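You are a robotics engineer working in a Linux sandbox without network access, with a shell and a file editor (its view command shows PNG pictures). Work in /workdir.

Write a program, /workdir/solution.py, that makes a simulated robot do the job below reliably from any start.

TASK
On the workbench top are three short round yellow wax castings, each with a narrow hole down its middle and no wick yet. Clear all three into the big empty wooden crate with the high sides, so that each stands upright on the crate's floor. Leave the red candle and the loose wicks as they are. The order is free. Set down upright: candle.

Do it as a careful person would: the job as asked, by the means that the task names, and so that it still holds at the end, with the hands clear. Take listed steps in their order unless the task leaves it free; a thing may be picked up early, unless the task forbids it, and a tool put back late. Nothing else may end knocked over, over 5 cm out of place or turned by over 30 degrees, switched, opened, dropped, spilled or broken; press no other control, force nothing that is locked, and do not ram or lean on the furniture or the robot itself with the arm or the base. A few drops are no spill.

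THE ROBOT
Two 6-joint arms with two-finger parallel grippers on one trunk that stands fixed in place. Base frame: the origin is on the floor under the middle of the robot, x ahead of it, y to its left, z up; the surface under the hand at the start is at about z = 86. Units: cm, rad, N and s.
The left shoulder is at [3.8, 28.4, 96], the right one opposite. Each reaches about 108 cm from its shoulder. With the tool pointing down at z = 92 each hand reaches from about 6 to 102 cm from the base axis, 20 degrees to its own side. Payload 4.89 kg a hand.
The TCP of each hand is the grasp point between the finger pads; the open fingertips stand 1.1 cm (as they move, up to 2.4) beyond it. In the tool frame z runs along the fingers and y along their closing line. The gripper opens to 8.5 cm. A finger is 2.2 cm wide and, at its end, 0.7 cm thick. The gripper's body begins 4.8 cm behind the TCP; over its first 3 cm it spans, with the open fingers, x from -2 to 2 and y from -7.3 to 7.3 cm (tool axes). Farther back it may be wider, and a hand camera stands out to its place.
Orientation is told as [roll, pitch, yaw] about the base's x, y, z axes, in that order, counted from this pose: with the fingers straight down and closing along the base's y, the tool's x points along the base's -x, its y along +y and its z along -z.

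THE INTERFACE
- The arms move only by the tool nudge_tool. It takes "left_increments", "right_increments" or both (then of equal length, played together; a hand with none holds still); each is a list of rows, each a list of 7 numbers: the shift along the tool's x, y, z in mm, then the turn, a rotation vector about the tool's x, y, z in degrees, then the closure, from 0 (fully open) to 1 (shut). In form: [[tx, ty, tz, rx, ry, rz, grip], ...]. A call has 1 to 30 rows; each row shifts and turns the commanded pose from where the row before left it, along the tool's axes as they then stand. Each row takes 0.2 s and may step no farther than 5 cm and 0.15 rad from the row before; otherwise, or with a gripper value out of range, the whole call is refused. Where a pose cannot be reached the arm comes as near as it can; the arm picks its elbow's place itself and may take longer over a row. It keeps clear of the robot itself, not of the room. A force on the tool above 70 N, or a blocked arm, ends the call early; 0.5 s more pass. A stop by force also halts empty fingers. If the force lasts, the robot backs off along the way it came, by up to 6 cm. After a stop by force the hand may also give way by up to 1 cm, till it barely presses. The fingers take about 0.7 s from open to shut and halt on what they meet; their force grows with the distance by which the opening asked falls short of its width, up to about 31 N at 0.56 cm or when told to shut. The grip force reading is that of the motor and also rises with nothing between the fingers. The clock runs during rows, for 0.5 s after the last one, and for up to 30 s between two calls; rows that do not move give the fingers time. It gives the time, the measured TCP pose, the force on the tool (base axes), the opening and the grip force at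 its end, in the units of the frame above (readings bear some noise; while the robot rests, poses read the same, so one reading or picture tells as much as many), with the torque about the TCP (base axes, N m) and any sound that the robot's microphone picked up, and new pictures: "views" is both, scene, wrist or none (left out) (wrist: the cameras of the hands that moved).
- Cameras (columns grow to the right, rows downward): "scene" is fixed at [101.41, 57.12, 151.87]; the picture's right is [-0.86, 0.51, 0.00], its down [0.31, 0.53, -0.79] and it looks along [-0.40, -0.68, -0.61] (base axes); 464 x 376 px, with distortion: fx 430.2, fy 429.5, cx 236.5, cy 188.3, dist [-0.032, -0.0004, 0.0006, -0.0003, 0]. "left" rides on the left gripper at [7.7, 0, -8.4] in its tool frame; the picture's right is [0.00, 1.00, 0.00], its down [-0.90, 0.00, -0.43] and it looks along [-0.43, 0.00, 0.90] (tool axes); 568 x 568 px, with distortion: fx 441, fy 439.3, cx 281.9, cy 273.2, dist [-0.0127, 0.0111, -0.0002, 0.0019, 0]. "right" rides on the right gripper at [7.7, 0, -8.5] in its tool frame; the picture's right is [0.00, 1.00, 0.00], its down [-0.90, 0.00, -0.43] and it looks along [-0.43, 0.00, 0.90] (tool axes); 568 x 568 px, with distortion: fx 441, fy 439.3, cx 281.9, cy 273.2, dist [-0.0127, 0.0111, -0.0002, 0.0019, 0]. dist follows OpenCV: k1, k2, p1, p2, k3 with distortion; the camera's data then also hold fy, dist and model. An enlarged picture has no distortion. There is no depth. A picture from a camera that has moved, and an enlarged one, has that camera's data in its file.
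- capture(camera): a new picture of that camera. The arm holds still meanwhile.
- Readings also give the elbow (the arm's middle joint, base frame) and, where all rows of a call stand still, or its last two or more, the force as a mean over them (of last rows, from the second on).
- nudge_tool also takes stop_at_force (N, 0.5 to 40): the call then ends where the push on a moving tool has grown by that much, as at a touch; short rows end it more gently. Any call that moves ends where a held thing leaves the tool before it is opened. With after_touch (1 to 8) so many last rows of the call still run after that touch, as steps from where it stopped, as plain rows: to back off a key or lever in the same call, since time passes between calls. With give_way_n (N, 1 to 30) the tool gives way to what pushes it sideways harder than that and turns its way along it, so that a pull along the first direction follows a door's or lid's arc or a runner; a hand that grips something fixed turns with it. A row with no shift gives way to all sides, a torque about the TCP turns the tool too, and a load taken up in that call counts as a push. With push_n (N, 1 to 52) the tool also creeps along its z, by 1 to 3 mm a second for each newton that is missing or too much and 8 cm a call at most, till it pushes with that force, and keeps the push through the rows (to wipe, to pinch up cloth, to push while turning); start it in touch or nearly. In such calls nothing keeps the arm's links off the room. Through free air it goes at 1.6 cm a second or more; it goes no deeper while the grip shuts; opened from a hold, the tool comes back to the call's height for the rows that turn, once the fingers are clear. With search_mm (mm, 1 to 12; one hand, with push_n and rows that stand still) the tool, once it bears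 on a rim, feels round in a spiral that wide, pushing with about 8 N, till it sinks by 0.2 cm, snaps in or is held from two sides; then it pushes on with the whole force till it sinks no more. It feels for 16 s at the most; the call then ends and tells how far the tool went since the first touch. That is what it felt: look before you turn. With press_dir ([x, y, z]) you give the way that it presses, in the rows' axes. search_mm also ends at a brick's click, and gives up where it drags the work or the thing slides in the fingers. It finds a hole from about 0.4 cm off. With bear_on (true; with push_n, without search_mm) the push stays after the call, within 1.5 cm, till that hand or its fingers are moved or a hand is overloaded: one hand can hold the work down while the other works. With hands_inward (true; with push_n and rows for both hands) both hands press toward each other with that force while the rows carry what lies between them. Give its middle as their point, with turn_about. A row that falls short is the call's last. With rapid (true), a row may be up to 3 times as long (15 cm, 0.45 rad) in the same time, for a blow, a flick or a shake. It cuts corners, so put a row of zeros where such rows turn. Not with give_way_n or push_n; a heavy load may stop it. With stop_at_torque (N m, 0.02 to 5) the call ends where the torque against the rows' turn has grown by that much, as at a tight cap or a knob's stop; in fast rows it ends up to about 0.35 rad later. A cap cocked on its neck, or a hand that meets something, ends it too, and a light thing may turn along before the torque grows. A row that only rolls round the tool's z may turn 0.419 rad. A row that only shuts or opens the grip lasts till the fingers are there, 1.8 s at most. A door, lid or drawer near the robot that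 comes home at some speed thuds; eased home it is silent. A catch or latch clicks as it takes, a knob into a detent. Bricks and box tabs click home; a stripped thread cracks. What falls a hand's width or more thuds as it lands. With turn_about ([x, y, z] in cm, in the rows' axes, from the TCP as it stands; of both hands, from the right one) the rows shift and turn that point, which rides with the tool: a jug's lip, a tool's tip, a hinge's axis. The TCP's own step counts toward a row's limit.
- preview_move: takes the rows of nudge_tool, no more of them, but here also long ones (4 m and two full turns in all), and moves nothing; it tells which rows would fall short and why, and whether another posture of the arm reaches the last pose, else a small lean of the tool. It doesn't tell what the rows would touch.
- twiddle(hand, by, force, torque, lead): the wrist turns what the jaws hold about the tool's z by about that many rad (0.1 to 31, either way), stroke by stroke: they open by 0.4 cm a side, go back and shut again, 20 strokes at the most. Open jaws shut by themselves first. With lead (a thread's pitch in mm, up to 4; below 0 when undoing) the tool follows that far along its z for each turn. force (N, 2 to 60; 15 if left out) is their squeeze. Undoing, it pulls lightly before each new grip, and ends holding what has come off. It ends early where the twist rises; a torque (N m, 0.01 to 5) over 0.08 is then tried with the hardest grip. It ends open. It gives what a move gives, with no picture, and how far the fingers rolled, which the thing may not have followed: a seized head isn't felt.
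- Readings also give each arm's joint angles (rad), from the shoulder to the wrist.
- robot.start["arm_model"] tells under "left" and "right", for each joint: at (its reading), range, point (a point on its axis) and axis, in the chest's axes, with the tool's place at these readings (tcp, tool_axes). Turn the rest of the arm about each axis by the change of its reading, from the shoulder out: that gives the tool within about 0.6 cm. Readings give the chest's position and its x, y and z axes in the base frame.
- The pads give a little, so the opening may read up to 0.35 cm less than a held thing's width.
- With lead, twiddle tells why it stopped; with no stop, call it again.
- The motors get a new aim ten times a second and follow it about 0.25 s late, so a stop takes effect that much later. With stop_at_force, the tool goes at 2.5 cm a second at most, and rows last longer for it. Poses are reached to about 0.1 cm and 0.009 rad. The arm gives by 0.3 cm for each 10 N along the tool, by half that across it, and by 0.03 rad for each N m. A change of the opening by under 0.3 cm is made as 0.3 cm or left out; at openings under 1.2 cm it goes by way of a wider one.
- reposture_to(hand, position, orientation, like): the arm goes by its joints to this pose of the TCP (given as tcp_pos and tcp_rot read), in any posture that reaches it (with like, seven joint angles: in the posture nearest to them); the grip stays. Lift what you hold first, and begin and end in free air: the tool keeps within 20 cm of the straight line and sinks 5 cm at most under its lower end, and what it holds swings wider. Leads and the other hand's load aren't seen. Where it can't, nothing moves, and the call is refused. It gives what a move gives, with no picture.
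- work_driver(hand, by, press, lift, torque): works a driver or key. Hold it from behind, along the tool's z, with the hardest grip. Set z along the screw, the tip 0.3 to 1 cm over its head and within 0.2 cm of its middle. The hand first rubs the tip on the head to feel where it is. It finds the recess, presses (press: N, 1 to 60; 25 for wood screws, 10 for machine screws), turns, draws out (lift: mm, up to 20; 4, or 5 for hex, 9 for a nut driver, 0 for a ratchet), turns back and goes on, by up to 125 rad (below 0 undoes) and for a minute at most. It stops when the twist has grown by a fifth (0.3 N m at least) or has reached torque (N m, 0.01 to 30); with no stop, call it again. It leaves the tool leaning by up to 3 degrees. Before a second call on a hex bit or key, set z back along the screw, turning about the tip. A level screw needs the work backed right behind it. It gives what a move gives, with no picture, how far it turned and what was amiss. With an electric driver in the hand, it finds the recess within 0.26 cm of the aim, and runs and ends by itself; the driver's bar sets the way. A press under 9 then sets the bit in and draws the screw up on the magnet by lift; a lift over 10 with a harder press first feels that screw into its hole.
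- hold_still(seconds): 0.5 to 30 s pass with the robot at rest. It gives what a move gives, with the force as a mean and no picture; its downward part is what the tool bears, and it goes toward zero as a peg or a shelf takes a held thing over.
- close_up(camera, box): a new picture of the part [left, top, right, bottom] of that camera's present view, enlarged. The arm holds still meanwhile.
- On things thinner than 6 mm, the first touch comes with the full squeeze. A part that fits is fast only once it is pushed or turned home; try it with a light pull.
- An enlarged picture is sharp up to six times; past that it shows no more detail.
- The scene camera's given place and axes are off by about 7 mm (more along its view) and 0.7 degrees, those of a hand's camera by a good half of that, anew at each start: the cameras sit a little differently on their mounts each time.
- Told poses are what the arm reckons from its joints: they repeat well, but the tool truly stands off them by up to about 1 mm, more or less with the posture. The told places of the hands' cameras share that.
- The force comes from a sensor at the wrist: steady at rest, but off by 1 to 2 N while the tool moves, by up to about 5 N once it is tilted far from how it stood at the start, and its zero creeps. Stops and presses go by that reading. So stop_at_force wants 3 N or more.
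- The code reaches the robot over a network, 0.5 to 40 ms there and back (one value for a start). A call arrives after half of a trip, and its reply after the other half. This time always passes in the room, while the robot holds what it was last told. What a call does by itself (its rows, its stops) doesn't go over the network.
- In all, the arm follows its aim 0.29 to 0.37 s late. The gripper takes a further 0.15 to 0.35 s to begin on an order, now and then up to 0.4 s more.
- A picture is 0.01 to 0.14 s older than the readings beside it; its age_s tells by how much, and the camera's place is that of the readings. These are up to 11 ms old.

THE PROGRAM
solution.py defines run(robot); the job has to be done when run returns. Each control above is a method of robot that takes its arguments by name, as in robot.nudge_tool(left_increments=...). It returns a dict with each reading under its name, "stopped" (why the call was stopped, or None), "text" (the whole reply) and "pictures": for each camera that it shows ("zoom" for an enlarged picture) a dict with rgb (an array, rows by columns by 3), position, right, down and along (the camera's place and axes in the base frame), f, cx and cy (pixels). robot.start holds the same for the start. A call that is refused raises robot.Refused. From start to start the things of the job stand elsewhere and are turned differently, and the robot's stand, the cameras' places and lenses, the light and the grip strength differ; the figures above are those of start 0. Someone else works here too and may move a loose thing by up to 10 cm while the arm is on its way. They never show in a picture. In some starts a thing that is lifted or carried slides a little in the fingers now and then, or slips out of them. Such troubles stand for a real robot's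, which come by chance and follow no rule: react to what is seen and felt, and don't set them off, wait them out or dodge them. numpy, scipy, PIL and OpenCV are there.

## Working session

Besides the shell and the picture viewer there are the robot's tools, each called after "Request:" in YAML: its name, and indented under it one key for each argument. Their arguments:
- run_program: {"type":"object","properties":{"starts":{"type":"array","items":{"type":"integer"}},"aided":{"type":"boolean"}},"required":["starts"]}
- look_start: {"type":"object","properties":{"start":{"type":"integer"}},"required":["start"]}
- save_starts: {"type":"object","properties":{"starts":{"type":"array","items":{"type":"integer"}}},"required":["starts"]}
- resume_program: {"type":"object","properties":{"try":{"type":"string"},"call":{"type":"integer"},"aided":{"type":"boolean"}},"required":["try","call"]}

Start 0 reads:
clock: 0.0
left_tcp_pos: [51.9, 21.15, 117.18]
left_tcp_rot: [0.0, 0.0, 0.0]
left_contact_force: [0.0, 0.0, 0.0]
left_ft_torque: [0.0, 0.0, 0.0]
left_opening: 8.53
left_gripper_force: 0.0
left_joint angles: [0.157, -0.012, 0.0, 1.51, 1.497, 1.571, 0.157]
left_elbow: [5.39, 41.4, 138.52]
right_tcp_pos: [56.21, -24.25, 114.81]
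right_tcp_rot: [0.0, -0.002, 0.0]
right_contact_force: [0.0, 0.0, 0.0]
right_ft_torque: [0.0, 0.0, 0.0]
right_opening: 8.53
right_gripper_force: 0.0
right_joint angles: [0.086, 0.054, 0.0, 1.503, 1.559, 1.571, 0.086]
right_elbow: [8.31, -41.11, 138.37]
chest position: [0.0, 0.01, 96.01]
chest axes: [[1.0, -0.0002, 0.0], [0.0002, 1.0, 0.0], [0.0, 0.0, 1.0]]
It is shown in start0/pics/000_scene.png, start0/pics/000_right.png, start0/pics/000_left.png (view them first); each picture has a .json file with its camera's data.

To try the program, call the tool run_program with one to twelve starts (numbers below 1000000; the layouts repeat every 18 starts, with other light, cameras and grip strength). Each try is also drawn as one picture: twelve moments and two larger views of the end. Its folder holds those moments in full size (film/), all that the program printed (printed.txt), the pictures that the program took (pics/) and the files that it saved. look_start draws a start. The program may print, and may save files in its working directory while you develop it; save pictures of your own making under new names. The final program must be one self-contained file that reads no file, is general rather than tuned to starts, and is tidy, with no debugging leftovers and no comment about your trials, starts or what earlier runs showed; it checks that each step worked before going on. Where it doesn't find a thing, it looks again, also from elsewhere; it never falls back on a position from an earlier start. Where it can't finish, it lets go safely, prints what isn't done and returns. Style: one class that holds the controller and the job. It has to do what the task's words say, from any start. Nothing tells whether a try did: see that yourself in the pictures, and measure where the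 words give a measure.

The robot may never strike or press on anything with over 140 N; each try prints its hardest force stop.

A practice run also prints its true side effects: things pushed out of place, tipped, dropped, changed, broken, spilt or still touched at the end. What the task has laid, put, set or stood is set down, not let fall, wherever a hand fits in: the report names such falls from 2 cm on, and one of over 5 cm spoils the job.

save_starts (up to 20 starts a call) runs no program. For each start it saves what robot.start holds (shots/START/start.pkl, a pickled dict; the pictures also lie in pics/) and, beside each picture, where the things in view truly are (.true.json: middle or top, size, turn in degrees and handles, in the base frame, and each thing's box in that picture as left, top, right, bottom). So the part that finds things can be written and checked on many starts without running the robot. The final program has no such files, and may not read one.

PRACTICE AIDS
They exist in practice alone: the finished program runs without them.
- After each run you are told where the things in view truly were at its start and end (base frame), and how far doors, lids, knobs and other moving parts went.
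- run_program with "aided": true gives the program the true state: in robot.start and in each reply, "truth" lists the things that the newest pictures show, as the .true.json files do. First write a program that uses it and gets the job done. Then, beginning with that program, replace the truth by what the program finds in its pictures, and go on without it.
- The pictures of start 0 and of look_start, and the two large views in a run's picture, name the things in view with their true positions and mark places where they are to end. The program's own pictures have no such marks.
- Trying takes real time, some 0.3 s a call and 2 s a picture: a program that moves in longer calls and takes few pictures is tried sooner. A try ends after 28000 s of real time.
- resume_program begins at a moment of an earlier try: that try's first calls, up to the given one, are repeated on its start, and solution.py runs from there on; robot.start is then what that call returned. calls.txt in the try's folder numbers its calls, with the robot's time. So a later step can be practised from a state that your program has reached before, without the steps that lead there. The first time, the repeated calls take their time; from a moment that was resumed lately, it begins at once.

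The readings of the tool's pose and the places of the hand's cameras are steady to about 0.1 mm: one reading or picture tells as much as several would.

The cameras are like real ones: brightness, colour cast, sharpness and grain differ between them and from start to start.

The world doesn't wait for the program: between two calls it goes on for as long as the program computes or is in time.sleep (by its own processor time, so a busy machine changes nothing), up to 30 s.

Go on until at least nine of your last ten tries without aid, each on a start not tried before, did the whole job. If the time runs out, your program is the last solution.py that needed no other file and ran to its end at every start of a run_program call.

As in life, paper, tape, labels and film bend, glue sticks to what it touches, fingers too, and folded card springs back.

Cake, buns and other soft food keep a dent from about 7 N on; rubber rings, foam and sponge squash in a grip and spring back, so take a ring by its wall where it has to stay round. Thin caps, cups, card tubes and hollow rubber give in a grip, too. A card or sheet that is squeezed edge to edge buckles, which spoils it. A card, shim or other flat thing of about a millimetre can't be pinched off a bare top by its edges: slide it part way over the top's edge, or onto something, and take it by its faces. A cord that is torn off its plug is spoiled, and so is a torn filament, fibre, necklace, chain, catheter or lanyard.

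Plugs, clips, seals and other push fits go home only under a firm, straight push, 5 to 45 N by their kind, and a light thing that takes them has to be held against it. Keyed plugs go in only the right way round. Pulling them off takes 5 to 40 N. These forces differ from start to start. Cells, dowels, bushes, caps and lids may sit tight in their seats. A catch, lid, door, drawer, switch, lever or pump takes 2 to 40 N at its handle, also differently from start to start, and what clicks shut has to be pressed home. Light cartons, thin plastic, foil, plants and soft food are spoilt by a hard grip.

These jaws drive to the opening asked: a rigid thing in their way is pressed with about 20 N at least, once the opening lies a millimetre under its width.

```bash
cd /workdir; ls -laR . | head -50; cat start0/pics/*.json
```

```text
.:
total 16
drwxr-xr-x  4 agent agent 4096 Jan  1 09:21 .
drwxr-xr-x 22 root  root  4096 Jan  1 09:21 ..
drwxr-xr-x  2 agent agent 4096 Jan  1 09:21 pics
drwxr-xr-x  3 agent agent 4096 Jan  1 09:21 start0

./pics:
total 8
drwxr-xr-x 2 agent agent 4096 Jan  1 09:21 .
drwxr-xr-x 4 agent agent 4096 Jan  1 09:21 ..

./start0:
total 12
drwxr-xr-x 3 agent agent 4096 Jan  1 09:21 .
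drwxr-xr-x 4 agent agent 4096 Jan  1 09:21 ..
drwxr-xr-x 2 agent agent 4096 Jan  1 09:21 pics

./start0/pics:
total 1136
drwxr-xr-x 2 agent agent   4096 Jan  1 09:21 .
drwxr-xr-x 3 agent agent   4096 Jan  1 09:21 ..
-rw-r--r-- 1 agent agent    270 Jan  1  1970 000_left.json
-rw-r--r-- 1 agent agent 401258 Jan  1  1970 000_left.png
-rw-r--r-- 1 agent agent    273 Jan  1  1970 000_right.json
-rw-r--r-- 1 agent agent 467860 Jan  1  1970 000_right.png
-rw-r--r-- 1 agent agent    273 Jan  1  1970 000_scene.json
-rw-r--r-- 1 agent agent 268829 Jan  1  1970 000_scene.png
{"position": [44.17, 21.19, 125.66], "right": [0.0024, 1.0, 0.0015], "down": [0.902, -0.0029, 0.4319], "along": [0.4319, 0.0004, -0.902], "f": 441.0, "cx": 281.9, "cy": 273.2, "fy": 439.3, "dist": [-0.0127, 0.0111, -0.0002, 0.0019, 0], "model": "radial", "age_s": 0.052}{"position": [48.46, -24.23, 123.15], "right": [0.0019, 1.0, 0.0011], "down": [0.9018, -0.0022, 0.4323], "along": [0.4323, 0.0002, -0.9018], "f": 441.0, "cx": 281.9, "cy": 273.2, "fy": 439.3, "dist": [-0.0127, 0.0111, -0.0002, 0.0019, 0], "model": "radial", "age_s": 0.047}{"position": [101.41, 57.12, 151.87], "right": [-0.86, 0.5102, 0.0], "down": [0.3117, 0.5254, -0.7917], "along": [-0.4039, -0.6808, -0.611], "f": 430.2, "cx": 236.5, "cy": 188.3, "fy": 429.5, "dist": [-0.032, -0.0004, 0.0006, -0.0003, 0], "model": "radial", "age_s": 0.055}
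```

View /workdir/start0/pics/000_scene.png

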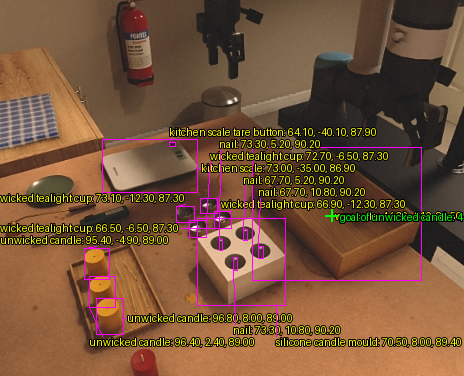

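View /workdir/start0/pics/000_right.png

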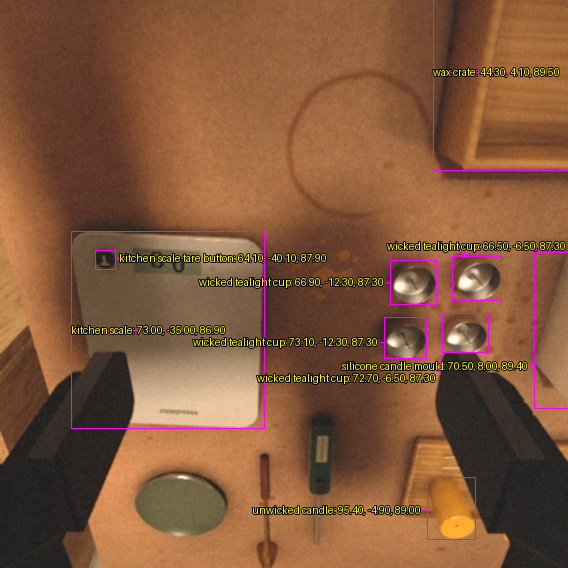

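View /workdir/start0/pics/000_left.png

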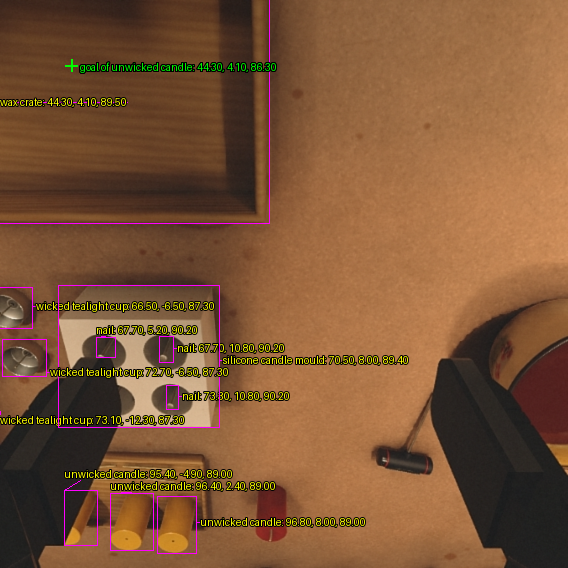

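Request:
save_starts:
  starts: [0,1,2,3,4,5,6,7,8,9,10,11,12,13,14,15,16,17]

```text
shots/0: start.pkl, pics/000_scene.true.json, pics/000_right.true.json, pics/000_left.true.json
shots/1: start.pkl, pics/000_scene.true.json, pics/000_right.true.json, pics/000_left.true.json
shots/2: start.pkl, pics/000_scene.true.json, pics/000_right.true.json, pics/000_left.true.json
shots/3: start.pkl, pics/000_scene.true.json, pics/000_right.true.json, pics/000_left.true.json
shots/4: start.pkl, pics/000_scene.true.json, pics/000_right.true.json, pics/000_left.true.json
shots/5: start.pkl, pics/000_scene.true.json, pics/000_right.true.json, pics/000_left.true.json
shots/6: start.pkl, pics/000_scene.true.json, pics/000_right.true.json, pics/000_left.true.json
shots/7: start.pkl, pics/000_scene.true.json, pics/000_right.true.json, pics/000_left.true.json
shots/8: start.pkl, pics/000_scene.true.json, pics/000_right.true.json, pics/000_left.true.json
shots/9: start.pkl, pics/000_scene.true.json, pics/000_right.true.json, pics/000_left.true.json
shots/10: start.pkl, pics/000_scene.true.json, pics/000_right.true.json, pics/000_left.true.json
shots/11: start.pkl, pics/000_scene.true.json, pics/000_right.true.json, pics/000_left.true.json
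shots/12: start.pkl, pics/000_scene.true.json, pics/000_right.true.json, pics/000_left.true.json
shots/13: start.pkl, pics/000_scene.true.json, pics/000_right.true.json, pics/000_left.true.json
shots/14: start.pkl, pics/000_scene.true.json, pics/000_right.true.json, pics/000_left.true.json
shots/15: start.pkl, pics/000_scene.true.json, pics/000_right.true.json, pics/000_left.true.json
shots/16: start.pkl, pics/000_scene.true.json, pics/000_right.true.json, pics/000_left.true.json
shots/17: start.pkl, pics/000_scene.true.json, pics/000_right.true.json, pics/000_left.true.json
```

```bash
cd /workdir; ls shots/0 shots/0/pics; cat shots/0/pics/000_scene.true.json; echo; python3 -c "
import pickle
s=pickle.load(open('shots/0/start.pkl','rb'))
for k,v in s.items():
    if k=='pictures':
        for c,p in v.items():
            print(c,{kk:(vv if kk!='rgb' else vv.shape) for kk,vv in p.items()})
    else: print(k,':',v)
"; nproc; python3 -V; pip list 2>/dev/null
```

```text
shots/0:
pics
start.pkl

shots/0/pics:
000_left.json
000_left.png
000_left.true.json
000_right.json
000_right.png
000_right.true.json
000_scene.json
000_scene.png
000_scene.true.json
{"time_s": 0.0, "things": [{"name": "unwicked candle", "centre": [96.8, 8.0, 89.0], "size": [3.7, 3.7, 5.2], "yaw": -90.0, "tilt": 0, "foot_top_z": [86.4, 91.5], "box": [96, 298, 123, 334]}, {"name": "wax crate", "top": [44.3, 4.1, 86.3], "size": [30.4, 20.4], "yaw": 90.0}, {"name": "unwicked candle", "centre": [96.4, 2.4, 89.0], "size": [3.7, 3.7, 5.2], "yaw": -59.0, "tilt": 0, "foot_top_z": [86.4, 91.5], "box": [89, 276, 115, 307]}, {"name": "unwicked candle", "centre": [95.4, -4.9, 89.0], "size": [3.7, 3.7, 5.2], "yaw": -18.0, "tilt": 0, "foot_top_z": [86.4, 91.5], "box": [84, 248, 109, 279]}, {"name": "kitchen scale tare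 button", "centre": [64.1, -40.1, 87.9], "handles": [[64.1, -40.1, 88.1]], "moves": "slides", "axis": [0.0, 0.0, -1.0], "now": -0.0, "shut_open": [0.0, 0.2], "box": [169, 142, 175, 146]}, {"name": "wicked tealight cup", "centre": [66.9, -12.3, 87.3], "size": [3.9, 3.9, 2.6], "yaw": -90.0, "tilt": 0, "foot_top_z": [86.0, 88.6], "box": [200, 198, 217, 213]}, {"name": "nail", "centre": [67.7, 10.8, 90.2], "size": [0.7, 0.7, 7.0], "yaw": -90.0, "tilt": 0, "foot_top_z": [86.7, 93.7], "box": [258, 246, 263, 258]}, {"name": "kitchen scale", "centre": [73.0, -35.0, 86.9], "size": [17.0, 22.0, 1.8], "yaw": -93.0, "tilt": 0, "foot_top_z": [86.0, 87.8], "box": [102, 139, 197, 192]}, {"name": "wax crate", "centre": [44.3, 4.1, 89.5], "size": [32.0, 22.0, 7.0], "yaw": 90.0, "tilt": 0, "foot_top_z": [86.0, 93.0], "box": [252, 147, 421, 280]}, {"name": "wicked tealight cup", "centre": [66.5, -6.5, 87.3], "size": [3.9, 3.9, 2.6], "yaw": -90.0, "tilt": 0, "foot_top_z": [86.0, 88.6], "box": [214, 211, 231, 228]}, {"name": "nail", "centre": [67.7, 5.2, 90.2], "size": [0.7, 0.7, 7.0], "yaw": -90.0, "tilt": 0, "foot_top_z": [86.7, 93.7], "box": [243, 229, 247, 240]}, {"name": "wicked tealight cup", "centre": [73.1, -12.3, 87.3], "size": [3.9, 3.9, 2.6], "yaw": -90.0, "tilt": 0, "foot_top_z": [86.0, 88.6], "box": [176, 206, 194, 222]}, {"name": "nail", "centre": [73.3, 10.8, 90.2], "size": [0.7, 0.7, 7.0], "yaw": -90.0, "tilt": 0, "foot_top_z": [86.7, 93.7], "box": [233, 257, 237, 270]}, {"name": "silicone candle mould", "centre": [70.5, 8.0, 89.4], "size": [12.5, 12.5, 6.8], "yaw": -90.0, "tilt": 0, "foot_top_z": [86.0, 92.8], "box": [197, 218, 285, 305]}, {"name": "wicked tealight cup", "centre": [72.7, -6.5, 87.3], "size": [3.9, 3.9, 2.6], "yaw": -90.0, "tilt": 0, "foot_top_z": [86.0, 88.6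], "box": [189, 220, 206, 237]}, {"name": "nail", "centre": [73.3, 5.2, 90.2], "size": [0.7, 0.7, 7.0], "yaw": -90.0, "tilt": 0, "foot_top_z": [86.7, 93.7], "box": [219, 239, 222, 250]}]}
stopped : None
text : clock: 0.0
left_tcp_pos: [51.9, 21.15, 117.18]
left_tcp_rot: [0.0, 0.0, 0.0]
left_contact_force: [0.0, 0.0, 0.0]
left_ft_torque: [0.0, 0.0, 0.0]
left_opening: 8.53
left_gripper_force: 0.0
left_joint angles: [0.157, -0.012, 0.0, 1.51, 1.497, 1.571, 0.157]
left_elbow: [5.39, 41.4, 138.52]
right_tcp_pos: [56.21, -24.25, 114.81]
right_tcp_rot: [0.0, -0.002, 0.0]
right_contact_force: [0.0, 0.0, 0.0]
right_ft_torque: [0.0, 0.0, 0.0]
right_opening: 8.53
right_gripper_force: 0.0
right_joint angles: [0.086, 0.054, 0.0, 1.503, 1.559, 1.571, 0.086]
right_elbow: [8.31, -41.11, 138.37]
chest position: [0.0, 0.01, 96.01]
chest axes: [[1.0, -0.0002, 0.0], [0.0002, 1.0, 0.0], [0.0, 0.0, 1.0]]
clock : 0.0
left_tcp_pos : [51.9, 21.15, 117.18]
left_tcp_rot : [0.0, 0.0, 0.0]
left_contact_force : [0.0, 0.0, 0.0]
left_ft_torque : [0.0, 0.0, 0.0]
left_opening : 8.53
left_gripper_force : 0.0
left_joint angles : [0.157, -0.012, 0.0, 1.51, 1.497, 1.571, 0.157]
left_elbow : [5.39, 41.4, 138.52]
right_tcp_pos : [56.21, -24.25, 114.81]
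right_tcp_rot : [0.0, -0.002, 0.0]
right_contact_force : [0.0, 0.0, 0.0]
right_ft_torque : [0.0, 0.0, 0.0]
right_opening : 8.53
right_gripper_force : 0.0
right_joint angles : [0.086, 0.054, 0.0, 1.503, 1.559, 1.571, 0.086]
right_elbow : [8.31, -41.11, 138.37]
chest position : [0.0, 0.01, 96.01]
chest axes : [[1.0, -0.0002, 0.0], [0.0002, 1.0, 0.0], [0.0, 0.0, 1.0]]
scene {'position': array([101.41,  57.12, 151.87]), 'right': array([-0.86  ,  0.5102,  0.    ]), 'down': array([ 0.3117,  0.5254, -0.7917]), 'along': array([-0.4039, -0.6808, -0.611 ]), 'f': 430.2, 'cx': 236.5, 'cy': 188.3, 'fy': 429.5, 'dist': array([-0.032 , -0.0004,  0.0006, -0.0003,  0.    ]), 'model': 'radial', 'age_s': 0.055, 'rgb': (376, 464, 3)}
right {'position': array([ 48.46, -24.23, 123.15]), 'right': array([0.0019, 1.    , 0.0011]), 'down': array([ 0.9018, -0.0022,  0.4323]), 'along': array([ 4.323e-01,  2.000e-04, -9.018e-01]), 'f': 441.0, 'cx': 281.9, 'cy': 273.2, 'fy': 439.3, 'dist': array([-0.0127,  0.0111, -0.0002,  0.0019,  0.    ]), 'model': 'radial', 'age_s': 0.047, 'rgb': (568, 568, 3)}
left {'position': array([ 44.17,  21.19, 125.66]), 'right': array([0.0024, 1.    , 0.0015]), 'down': array([ 0.902 , -0.0029,  0.4319]), 'along': array([ 4.319e-01,  4.000e-04, -9.020e-01]), 'f': 441.0, 'cx': 281.9, 'cy': 273.2, 'fy': 439.3, 'dist': array([-0.0127,  0.0111, -0.0002,  0.0019,  0.    ]), 'model': 'radial', 'age_s': 0.052, 'rgb': (568, 568, 3)}
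arm_model : {'left': {'at': [0.15691, -0.01204, 0.0, 1.50919, 1.49749, 1.57062, 0.15656], 'range': [[-2.96706, 2.96706], [-1.65806, 1.95477], [0.0, 0.0], [0.03491, 2.86234], [-1.15192, 4.76475], [-2.96706, 2.96706], [-3.05433, 3.05433]], 'point': [[6.0, 42.0, 0.0], [3.84, 28.37, 0.0], [3.84, 28.37, 0.0], [5.39, 41.39, 42.5], [44.0, 35.28, 45.38], [42.02, 22.73, 45.38], [51.9, 21.17, 35.38]], 'axis': [[0.0, 0.0, -1.0], [0.1563, 0.9877, 0.0], [0.0, 0.0, 0.0], [0.1563, 0.9877, 0.0], [-0.1563, -0.9877, 0.0], [0.9877, -0.1563, 0.0003], [-0.0003, 0.0002, 1.0]], 'slides': [False, False, False, False, False, False, False], 'tcp': [51.9, 21.16, 21.18], 'tool_axes': [[-1.0, 0.0005, -0.0003], [0.0005, 1.0, -0.0002], [0.0003, -0.0002, -1.0]]}, 'right': {'at': [0.08604, 0.0548, 0.0, 1.50186, 1.55788, 1.57149, 0.08604], 'range': [[-2.96706, 2.96706], [-1.65806, 1.95477], [0.0, 0.0], [0.03491, 2.86234], [-1.15192, 4.76475], [-2.96706, 2.96706], [-3.05433, 3.05433]], 'point': [[6.0, -42.0, 0.0], [4.82, -28.25, 0.0], [4.82, -28.25, 0.0], [8.26, -41.1, 42.44], [47.31, -37.74, 42.99], [46.22, -25.08, 42.99], [56.2, -24.23, 33.0]], 'axis': [[0.0, 0.0, 1.0], [-0.0859, 0.9963, 0.0], [0.0, 0.0, 0.0], [-0.0859, 0.9963, 0.0], [0.0859, -0.9963, 0.0], [-0.9963, -0.0859, -0.0011], [0.0012, -0.0006, -1.0]], 'slides': [False, False, False, False, False, False, False], 'tcp': [56.21, -24.24, 18.79], 'tool_axes': [[-1.0, 0.0, -0.0012], [0.0, 1.0, -0.0006], [0.0012, -0.0006, -1.0]]}}
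2
Python 3.13.15
```

```bash
cd /workdir; cat > summ.py <<'E'
import pickle,json,sys
from PIL import Image
for s in range(18):
    st=pickle.load(open(f'shots/{s}/start.pkl','rb'))
    print('==',s,st['left_tcp_pos'],st['left_tcp_rot'],st['right_tcp_pos'],st['right_tcp_rot'],st['pictures']['scene']['position'],st['pictures']['scene']['rgb'].shape,st['pictures']['left']['rgb'].shape, st['pictures']['left']['f'],st['chest position'])
    seen={}
    for c in ['scene','left','right']:
        for t in json.load(open(f'shots/{s}/pics/000_{c}.true.json'))['things']:
            k=(t['name'],tuple(t.get('centre',t.get('top'))))
            seen.setdefault(k,[t,[]])[1].append(c[0])
    for k,(t,c) in sorted(seen.items()):
        if any(x in k[0] for x in ['nail','tealight','tare']): continue
        print('  ',k,t.get('size'),t.get('yaw'),t.get('foot_top_z'),''.join(c))
E
python3 summ.py; python3 -c "
import cv2,scipy,numpy;print(cv2.__version__,scipy.__version__,numpy.__version__)"
python3 - <<'E'
from PIL import Image
import pickle
for k in range(2):
    im=Image.new('RGB',(464*3,376*3))
    for i in range(9):
        s=k*9+i
        st=pickle.load(open(f'/workdir/shots/{s}/start.pkl','rb'))
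        im.paste(Image.fromarray(st['pictures']['scene']['rgb']),((i%3)*464,(i//3)*376))
    im.save(f'/workdir/m_scene{k}.png')
E
```

```text
== 0 [51.9, 21.15, 117.18] [0.0, 0.0, 0.0] [56.21, -24.25, 114.81] [0.0, -0.002, 0.0] [101.41  57.12 151.87] (376, 464, 3) (568, 568, 3) 441.0 [0.0, 0.01, 96.01]
   ('kitchen scale', (73.0, -35.0, 86.9)) [17.0, 22.0, 1.8] -93.0 [86.0, 87.8] slr
   ('silicone candle mould', (70.5, 8.0, 89.4)) [12.5, 12.5, 6.8] -90.0 [86.0, 92.8] slr
   ('unwicked candle', (95.4, -4.9, 89.0)) [3.7, 3.7, 5.2] -18.0 [86.4, 91.5] slr
   ('unwicked candle', (96.4, 2.4, 89.0)) [3.7, 3.7, 5.2] -59.0 [86.4, 91.5] slr
   ('unwicked candle', (96.8, 8.0, 89.0)) [3.7, 3.7, 5.2] -90.0 [86.4, 91.5] slr
   ('wax crate', (44.3, 4.1, 86.3)) [30.4, 20.4] 90.0 None slr
   ('wax crate', (44.3, 4.1, 89.5)) [32.0, 22.0, 7.0] 90.0 [86.0, 93.0] slr
== 1 [63.43, 21.36, 110.64] [0.0, 0.0, 0.0] [55.86, -33.3, 115.29] [0.0, 0.0, 0.0] [ 87.45 -52.62 164.01] (376, 464, 3) (568, 568, 3) 441.0 [-0.01, -0.0, 95.99]
   ('battery cap', (77.1, 28.2, 87.0)) [2.1, 2.1, 0.8] 167.0 [85.9, 88.2] slr
   ('first mould cavity', (57.7, 5.8, 87.1)) None None None slr
   ('kitchen scale', (63.0, -40.0, 86.9)) [17.0, 22.0, 1.8] -93.0 [86.0, 87.8] slr
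   ('probe thermometer', (72.5, 32.8, 86.6)) [2.1, 13.3, 6.0] 167.0 [85.1, 88.2] slr
   ('red candle', (85.0, 15.0, 89.2)) [3.8, 3.8, 6.4] -90.0 [86.0, 92.4] slr
   ('silicone candle mould', (60.5, 3.0, 89.4)) [12.5, 12.5, 6.8] -90.0 [86.0, 92.8] slr
   ('third mould cavity', (63.3, 5.8, 87.1)) None None None slr
   ('unwicked candle', (85.4, -11.0, 89.0)) [3.7, 3.7, 5.2] 179.0 [86.4, 91.5] slr
   ('unwicked candle', (86.4, -2.6, 89.0)) [3.7, 3.7, 5.2] -59.0 [86.4, 91.5] slr
   ('unwicked candle', (86.8, 3.0, 89.0)) [3.7, 3.7, 5.2] -90.0 [86.4, 91.5] slr
   ('wax crate', (41.0, -9.0, 86.3)) [30.4, 20.4] -91.0 None slr
== 2 [45.28, 14.15, 121.14] [0.0, 0.0, 0.0] [63.02, -29.61, 111.49] [0.0, 0.0, -0.002] [ 69.53  63.95 147.37] (376, 464, 3) (568, 568, 3) 441.0 [-0.02, 0.0, 95.98]
   ('kitchen scale', (63.0, -40.0, 86.9)) [17.0, 22.0, 1.8] -93.0 [86.0, 87.8] slr
   ('lighter trigger', (82.8, -25.0, 88.4)) None None None slr
   ('long gas lighter', (84.5, -25.0, 87.0)) [2.6, 21.0, 2.0] -90.0 [86.0, 88.0] slr
   ('unwicked candle', (84.9, -11.6, 89.0)) [3.7, 3.7, 5.2] 35.0 [86.4, 91.5] slr
   ('unwicked candle', (86.4, -2.6, 89.0)) [3.7, 3.7, 5.2] -59.0 [86.4, 91.5] slr
   ('unwicked candle', (86.8, 3.0, 89.0)) [3.7, 3.7, 5.2] -90.0 [86.4, 91.5] slr
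   ('wax crate', (36.5, -4.5, 86.3)) [30.4, 20.4] -1.0 None slr
== 3 [51.54, 22.02, 116.6] [-0.002, -0.001, 0.002] [61.27, -35.97, 110.93] [-0.003, -0.002, -0.002] [ 72.43  41.4  171.83] (376, 464, 3) (568, 568, 3) 441.0 [0.0, -0.0, 96.0]
   ('first mould cavity', (57.7, 5.8, 87.1)) None None None slr
   ('kitchen scale', (63.0, -40.0, 86.9)) [17.0, 22.0, 1.8] -93.0 [86.0, 87.8] slr
   ('lighter trigger', (82.8, -25.0, 88.4)) None None None slr
   ('long gas lighter', (84.5, -25.0, 87.0)) [2.6, 21.0, 2.0] -90.0 [86.0, 88.0] slr
   ('silicone candle mould', (60.5, 3.0, 89.4)) [12.5, 12.5, 6.8] -90.0 [86.0, 92.8] slr
   ('unwicked candle', (85.4, -10.2, 89.0)) [3.7, 3.7, 5.2] 91.0 [86.4, 91.5] slr
   ('unwicked candle', (86.4, -2.6, 89.0)) [3.7, 3.7, 5.2] -59.0 [86.4, 91.5] slr
   ('unwicked candle', (86.8, 3.0, 89.0)) [3.7, 3.7, 5.2] -90.0 [86.4, 91.5] slr
== 4 [46.54, 9.15, 117.2] [0.0, 0.0, 0.0] [50.58, -23.98, 112.56] [0.004, 0.0, 0.002] [ 77.61 -69.98 157.09] (376, 464, 3) (568, 568, 3) 441.0 [0.02, 0.0, 95.98]
   ('first mould cavity', (57.7, 0.8, 87.1)) None None None slr
   ('second mould cavity', (57.7, -4.8, 87.1)) None None None slr
   ('silicone candle mould', (60.5, -2.0, 89.4)) [12.5, 12.5, 6.8] -90.0 [86.0, 92.8] slr
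   ('unwicked candle', (86.4, -15.7, 89.0)) [3.7, 3.7, 5.2] -6.0 [86.4, 91.5] slr
   ('unwicked candle', (86.4, -7.6, 89.0)) [3.7, 3.7, 5.2] -59.0 [86.4, 91.5] slr
   ('unwicked candle', (86.8, -2.0, 89.0)) [3.7, 3.7, 5.2] -90.0 [86.4, 91.5] slr
   ('wax crate', (39.0, -15.0, 86.3)) [30.4, 20.4] -90.0 None slr
   ('wax crate', (39.0, -15.0, 89.5)) [32.0, 22.0, 7.0] -90.0 [86.0, 93.0] slr
== 5 [46.38, 10.05, 117.88] [0.0, 0.0, 0.0] [61.17, -30.53, 111.36] [0.0, 0.0, 0.0] [ 88.75  45.19 154.13] (376, 464, 3) (568, 568, 3) 441.0 [0.02, -0.01, 96.01]
   ('kitchen scale', (58.0, -40.0, 86.9)) [17.0, 22.0, 1.8] -93.0 [86.0, 87.8] slr
   ('lighter trigger', (77.8, -25.0, 88.4)) None None None slr
   ('long gas lighter', (79.5, -25.0, 87.0)) [2.6, 21.0, 2.0] -90.0 [86.0, 88.0] slr
   ('silicone candle mould', (55.5, 3.0, 89.4)) [12.5, 12.5, 6.8] -90.0 [86.0, 92.8] slr
   ('unwicked candle', (81.4, -2.6, 89.0)) [3.7, 3.7, 5.2] -59.0 [86.4, 91.5] slr
   ('unwicked candle', (81.8, 3.0, 89.0)) [3.7, 3.7, 5.2] -90.0 [86.4, 91.5] slr
   ('unwicked candle', (82.5, -11.8, 89.0)) [3.7, 3.7, 5.2] 3.0 [86.4, 91.5] slr
   ('wax crate', (32.2, -14.6, 86.3)) [30.4, 20.4] -95.0 None slr
== 6 [49.18, 26.87, 113.05] [0.0, 0.0, -0.003] [59.38, -20.59, 114.89] [-0.001, 0.0, 0.0] [ 65.74  70.14 153.41] (376, 464, 3) (568, 568, 3) 441.0 [0.01, 0.0, 96.02]
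   ('first mould cavity', (52.7, 15.8, 87.1)) None None None slr
   ('kitchen scale', (58.0, -30.0, 86.9)) [17.0, 22.0, 1.8] -93.0 [86.0, 87.8] slr
   ('long gas lighter', (79.5, -15.0, 87.0)) [2.6, 21.0, 2.0] -90.0 [86.0, 88.0] slr
   ('second mould cavity', (52.7, 10.2, 87.1)) None None None slr
   ('silicone candle mould', (55.5, 13.0, 89.4)) [12.5, 12.5, 6.8] -90.0 [86.0, 92.8] slr
   ('third mould cavity', (58.3, 15.8, 87.1)) None None None slr
   ('unwicked candle', (80.0, -2.1, 89.0)) [3.7, 3.7, 5.2] -67.0 [86.4, 91.5] slr
   ('unwicked candle', (81.4, 7.4, 89.0)) [3.7, 3.7, 5.2] -59.0 [86.4, 91.5] slr
   ('unwicked candle', (81.8, 13.0, 89.0)) [3.7, 3.7, 5.2] -90.0 [86.4, 91.5] slr
== 7 [56.97, 26.73, 118.6] [0.0, -0.002, 0.0] [52.21, -20.33, 120.31] [0.002, -0.002, 0.002] [101.5   27.69 171.52] (376, 464, 3) (568, 568, 3) 441.0 [0.0, -0.01, 95.99]
   ('first mould cavity', (62.7, 15.8, 87.1)) None None None slr
   ('fourth mould cavity', (68.3, 10.2, 87.1)) None None None slr
   ('kitchen scale', (68.0, -30.0, 86.9)) [17.0, 22.0, 1.8] -93.0 [86.0, 87.8] slr
   ('second mould cavity', (62.7, 10.2, 87.1)) None None None slr
   ('silicone candle mould', (65.5, 13.0, 89.4)) [12.5, 12.5, 6.8] -90.0 [86.0, 92.8] slr
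   ('third mould cavity', (68.3, 15.8, 87.1)) None None None slr
   ('unwicked candle', (89.4, 0.8, 89.0)) [3.7, 3.7, 5.2] -10.0 [86.4, 91.5] slr
   ('unwicked candle', (91.4, 7.4, 89.0)) [3.7, 3.7, 5.2] -59.0 [86.4, 91.5] slr
   ('unwicked candle', (91.8, 13.0, 89.0)) [3.7, 3.7, 5.2] -90.0 [86.4, 91.5] slr
   ('wax crate', (44.0, 0.0, 86.3)) [30.4, 20.4] -90.0 None slr
== 8 [52.69, 19.12, 115.96] [0.0, 0.0, 0.0] [50.36, -24.62, 119.23] [0.0, 0.0, 0.0] [ 93.71  64.95 195.97] (376, 464, 3) (568, 568, 3) 441.0 [0.01, -0.0, 96.01]
   ('first mould cavity', (62.7, 10.8, 87.1)) None None None slr
   ('kitchen scale', (68.0, -35.0, 86.9)) [17.0, 22.0, 1.8] -93.0 [86.0, 87.8] slr
   ('second mould cavity', (62.7, 5.2, 87.1)) None None None slr
   ('silicone candle mould', (65.5, 8.0, 89.4)) [12.5, 12.5, 6.8] -90.0 [86.0, 92.8] slr
   ('unwicked candle', (91.4, 2.4, 89.0)) [3.7, 3.7, 5.2] -59.0 [86.4, 91.5] slr
   ('unwicked candle', (91.5, -3.9, 89.0)) [3.7, 3.7, 5.2] 179.0 [86.4, 91.5] slr
   ('unwicked candle', (91.8, 8.0, 89.0)) [3.7, 3.7, 5.2] -90.0 [86.4, 91.5] slr
   ('wax crate', (43.6, -4.3, 86.3)) [30.4, 20.4] -91.0 None slr
   ('wax crate', (43.6, -4.3, 89.5)) [32.0, 22.0, 7.0] -91.0 [86.0, 93.0] slr
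== 9 [54.68, 12.24, 114.1] [0.0, 0.0, 0.0] [56.86, -24.25, 117.06] [0.0, 0.0, 0.0] [ 85.24 -69.97 144.63] (376, 464, 3) (568, 568, 3) 441.0 [0.01, 0.01, 95.99]
   ('first mould cavity', (52.7, 0.8, 87.1)) None None None slr
   ('second mould cavity', (52.7, -4.8, 87.1)) None None None slr
   ('silicone candle mould', (55.5, -2.0, 89.4)) [12.5, 12.5, 6.8] -90.0 [86.0, 92.8] slr
   ('third mould cavity', (58.3, 0.8, 87.1)) None None None slr
   ('unwicked candle', (81.0, -13.2, 89.0)) [3.7, 3.7, 5.2] -28.0 [86.4, 91.5] slr
   ('unwicked candle', (81.4, -7.6, 89.0)) [3.7, 3.7, 5.2] -59.0 [86.4, 91.5] slr
   ('unwicked candle', (81.8, -2.0, 89.0)) [3.7, 3.7, 5.2] -90.0 [86.4, 91.5] slr
   ('wax crate', (32.6, -4.2, 86.3)) [30.4, 20.4] 90.0 None slr
== 10 [52.68, 19.27, 117.71] [-0.002, 0.0, 0.002] [54.63, -25.63, 116.42] [0.0, 0.0, 0.002] [ 64.79 -75.86 156.3 ] (376, 464, 3) (568, 568, 3) 441.0 [-0.01, 0.01, 95.99]
   ('first mould cavity', (62.7, 10.8, 87.1)) None None None slr
   ('kitchen scale', (68.0, -35.0, 86.9)) [17.0, 22.0, 1.8] -93.0 [86.0, 87.8] slr
   ('second mould cavity', (62.7, 5.2, 87.1)) None None None slr
   ('silicone candle mould', (65.5, 8.0, 89.4)) [12.5, 12.5, 6.8] -90.0 [86.0, 92.8] slr
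   ('unwicked candle', (90.7, 8.6, 89.0)) [3.7, 3.7, 5.2] -92.0 [86.4, 91.5] slr
   ('unwicked candle', (91.4, 2.4, 89.0)) [3.7, 3.7, 5.2] -59.0 [86.4, 91.5] slr
   ('unwicked candle', (92.7, -4.8, 89.0)) [3.7, 3.7, 5.2] -157.0 [86.4, 91.5] slr
   ('wax crate', (41.9, -17.9, 86.3)) [30.4, 20.4] -91.0 None slr
   ('wax crate', (41.9, -17.9, 89.5)) [32.0, 22.0, 7.0] -91.0 [86.0, 93.0] slr
== 11 [45.42, 13.76, 119.39] [0.0, 0.0, 0.0] [54.88, -26.41, 114.99] [0.0, 0.002, -0.002] [100.9  -50.75 157.09] (376, 464, 3) (568, 568, 3) 441.0 [-0.01, -0.01, 96.0]
   ('first mould cavity', (57.7, 5.8, 87.1)) None None None slr
   ('kitchen scale', (63.0, -40.0, 86.9)) [17.0, 22.0, 1.8] -93.0 [86.0, 87.8] slr
   ('silicone candle mould', (60.5, 3.0, 89.4)) [12.5, 12.5, 6.8] -90.0 [86.0, 92.8] slr
   ('unwicked candle', (86.4, -2.6, 89.0)) [3.7, 3.7, 5.2] -59.0 [86.4, 91.5] slr
   ('unwicked candle', (86.8, 3.0, 89.0)) [3.7, 3.7, 5.2] -90.0 [86.4, 91.5] slr
   ('unwicked candle', (87.4, -10.2, 89.0)) [3.7, 3.7, 5.2] 161.0 [86.4, 91.5] slr
   ('wax crate', (39.8, -5.6, 86.3)) [30.4, 20.4] 91.0 None slr
== 12 [62.25, 30.58, 111.36] [0.0, 0.0, 0.0] [51.26, -22.66, 120.89] [0.0, -0.002, 0.002] [ 95.69 -81.19 180.87] (376, 464, 3) (568, 568, 3) 441.0 [-0.01, 0.01, 96.01]
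   ('battery cap', (82.1, 38.2, 87.0)) [2.1, 2.1, 0.8] 167.0 [85.9, 88.2] slr
   ('enamel saucepan', (70.6, 59.5, 90.4)) [28.3, 16.8, 8.7] 52.0 [86.0, 94.7] slr
   ('first mould cavity', (62.7, 15.8, 87.1)) None None None slr
   ('kitchen scale', (68.0, -30.0, 86.9)) [17.0, 22.0, 1.8] -93.0 [86.0, 87.8] slr
   ('probe thermometer', (77.5, 42.8, 86.6)) [2.1, 13.3, 6.0] 167.0 [85.1, 88.2] slr
   ('red candle', (90.0, 25.0, 89.2)) [3.8, 3.8, 6.4] -90.0 [86.0, 92.4] slr
   ('silicone candle mould', (65.5, 13.0, 89.4)) [12.5, 12.5, 6.8] -90.0 [86.0, 92.8] slr
   ('unwicked candle', (91.4, 7.4, 89.0)) [3.7, 3.7, 5.2] -59.0 [86.4, 91.5] slr
   ('unwicked candle', (91.8, 13.0, 89.0)) [3.7, 3.7, 5.2] -90.0 [86.4, 91.5] slr
   ('unwicked candle', (92.8, -2.0, 89.0)) [3.7, 3.7, 5.2] -81.0 [86.4, 91.5] slr
   ('wax crate', (41.8, 0.6, 86.3)) [30.4, 20.4] 87.0 None slr
== 13 [57.08, 32.1, 118.25] [0.0, 0.0, 0.0] [54.19, -14.35, 113.03] [0.0, 0.0, 0.0] [106.05 -29.55 161.05] (376, 464, 3) (568, 568, 3) 441.0 [-0.02, 0.01, 96.0]
   ('first mould cavity', (62.7, 20.8, 87.1)) None None None slr
   ('kitchen scale', (68.0, -25.0, 86.9)) [17.0, 22.0, 1.8] -93.0 [86.0, 87.8] slr
   ('silicone candle mould', (65.5, 18.0, 89.4)) [12.5, 12.5, 6.8] -90.0 [86.0, 92.8] slr
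   ('unwicked candle', (90.6, 3.8, 89.0)) [3.7, 3.7, 5.2] -33.0 [86.4, 91.5] slr
   ('unwicked candle', (91.4, 12.4, 89.0)) [3.7, 3.7, 5.2] -59.0 [86.4, 91.5] slr
   ('unwicked candle', (91.8, 18.0, 89.0)) [3.7, 3.7, 5.2] -90.0 [86.4, 91.5] slr
   ('wax crate', (44.0, 5.0, 86.3)) [30.4, 20.4] -90.0 None slr
   ('wax crate', (44.0, 5.0, 89.5)) [32.0, 22.0, 7.0] -90.0 [86.0, 93.0] slr
== 14 [51.96, 21.02, 120.92] [0.0, 0.0, 0.0] [54.62, -23.05, 112.88] [0.0, 0.002, -0.004] [ 75.59  63.52 155.01] (376, 464, 3) (568, 568, 3) 441.0 [0.01, -0.0, 96.0]
   ('kitchen scale', (63.0, -40.0, 86.9)) [17.0, 22.0, 1.8] -93.0 [86.0, 87.8] slr
   ('second mould cavity', (57.7, 0.2, 87.1)) None None None slr
   ('silicone candle mould', (60.5, 3.0, 89.4)) [12.5, 12.5, 6.8] -90.0 [86.0, 92.8] slr
   ('unwicked candle', (86.0, -8.2, 89.0)) [3.7, 3.7, 5.2] -28.0 [86.4, 91.5] slr
   ('unwicked candle', (86.4, -2.6, 89.0)) [3.7, 3.7, 5.2] -59.0 [86.4, 91.5] slr
   ('unwicked candle', (86.8, 3.0, 89.0)) [3.7, 3.7, 5.2] -90.0 [86.4, 91.5] slr
   ('wax crate', (36.2, -4.8, 86.3)) [30.4, 20.4] 79.0 None slr
   ('wax crate', (36.2, -4.8, 89.5)) [32.0, 22.0, 7.0] 79.0 [86.0, 93.0] slr
== 15 [48.57, 27.94, 111.38] [0.0, 0.0, 0.0] [57.91, -17.05, 113.23] [0.0, -0.002, 0.0] [ 96.2  -50.37 150.72] (376, 464, 3) (568, 568, 3) 441.0 [-0.0, 0.02, 96.0]
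   ('kitchen scale', (68.0, -30.0, 86.9)) [17.0, 22.0, 1.8] -93.0 [86.0, 87.8] slr
   ('silicone candle mould', (65.5, 13.0, 89.4)) [12.5, 12.5, 6.8] -90.0 [86.0, 92.8] slr
   ('unwicked candle', (91.0, 1.8, 89.0)) [3.7, 3.7, 5.2] -28.0 [86.4, 91.5] slr
   ('unwicked candle', (91.4, 7.4, 89.0)) [3.7, 3.7, 5.2] -59.0 [86.4, 91.5] slr
   ('unwicked candle', (91.8, 13.0, 89.0)) [3.7, 3.7, 5.2] -90.0 [86.4, 91.5] slr
   ('wax crate', (43.9, 16.5, 86.3)) [30.4, 20.4] -97.0 None slr
   ('wax crate', (43.9, 16.5, 89.5)) [32.0, 22.0, 7.0] -97.0 [86.0, 93.0] slr
== 16 [53.22, 17.61, 115.16] [0.0, 0.0, -0.002] [52.72, -36.08, 118.29] [0.0, 0.0, 0.0] [ 86.07  25.53 175.05] (376, 464, 3) (568, 568, 3) 441.0 [0.02, 0.0, 96.01]
   ('enamel saucepan', (65.6, 44.5, 90.4)) [28.3, 16.8, 8.7] 52.0 [86.0, 94.7] slr
   ('first mould cavity', (57.7, 0.8, 87.1)) None None None slr
   ('kitchen scale', (63.0, -45.0, 86.9)) [17.0, 22.0, 1.8] -93.0 [86.0, 87.8] slr
   ('silicone candle mould', (60.5, -2.0, 89.4)) [12.5, 12.5, 6.8] -90.0 [86.0, 92.8] slr
   ('third mould cavity', (63.3, 0.8, 87.1)) None None None slr
   ('unwicked candle', (86.4, -7.6, 89.0)) [3.7, 3.7, 5.2] -59.0 [86.4, 91.5] slr
   ('unwicked candle', (86.8, -2.0, 89.0)) [3.7, 3.7, 5.2] -90.0 [86.4, 91.5] slr
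   ('unwicked candle', (87.3, -15.7, 89.0)) [3.7, 3.7, 5.2] -94.0 [86.4, 91.5] slr
   ('wax crate', (34.9, -17.0, 86.3)) [30.4, 20.4] 94.0 None slr
== 17 [63.41, 47.72, 111.19] [0.0, 0.0, 0.0] [45.99, -11.71, 119.68] [0.002, -0.002, 0.0] [ 92.17 -20.02 170.41] (376, 464, 3) (568, 568, 3) 441.0 [0.01, -0.01, 96.01]
   ('battery cap', (77.1, 43.2, 87.0)) [2.1, 2.1, 0.8] 167.0 [85.9, 88.2] slr
   ('enamel saucepan', (65.6, 64.5, 90.4)) [28.3, 16.8, 8.7] 52.0 [86.0, 94.7] slr
   ('kitchen scale', (63.0, -25.0, 86.9)) [17.0, 22.0, 1.8] -93.0 [86.0, 87.8] slr
   ('probe thermometer', (72.5, 47.8, 86.6)) [2.1, 13.3, 6.0] 167.0 [85.1, 88.2] slr
   ('red candle', (85.0, 30.0, 89.2)) [3.8, 3.8, 6.4] -90.0 [86.0, 92.4] slr
   ('silicone candle mould', (60.5, 18.0, 89.4)) [12.5, 12.5, 6.8] -90.0 [86.0, 92.8] slr
   ('unwicked candle', (86.0, 6.8, 89.0)) [3.7, 3.7, 5.2] -28.0 [86.4, 91.5] slr
   ('unwicked candle', (86.4, 12.4, 89.0)) [3.7, 3.7, 5.2] -59.0 [86.4, 91.5] slr
   ('unwicked candle', (86.8, 18.0, 89.0)) [3.7, 3.7, 5.2] -90.0 [86.4, 91.5] slr
   ('wax crate', (35.9, 14.5, 86.3)) [30.4, 20.4] -84.0 None slr
4.12.0 1.16.1 2.3.5
```

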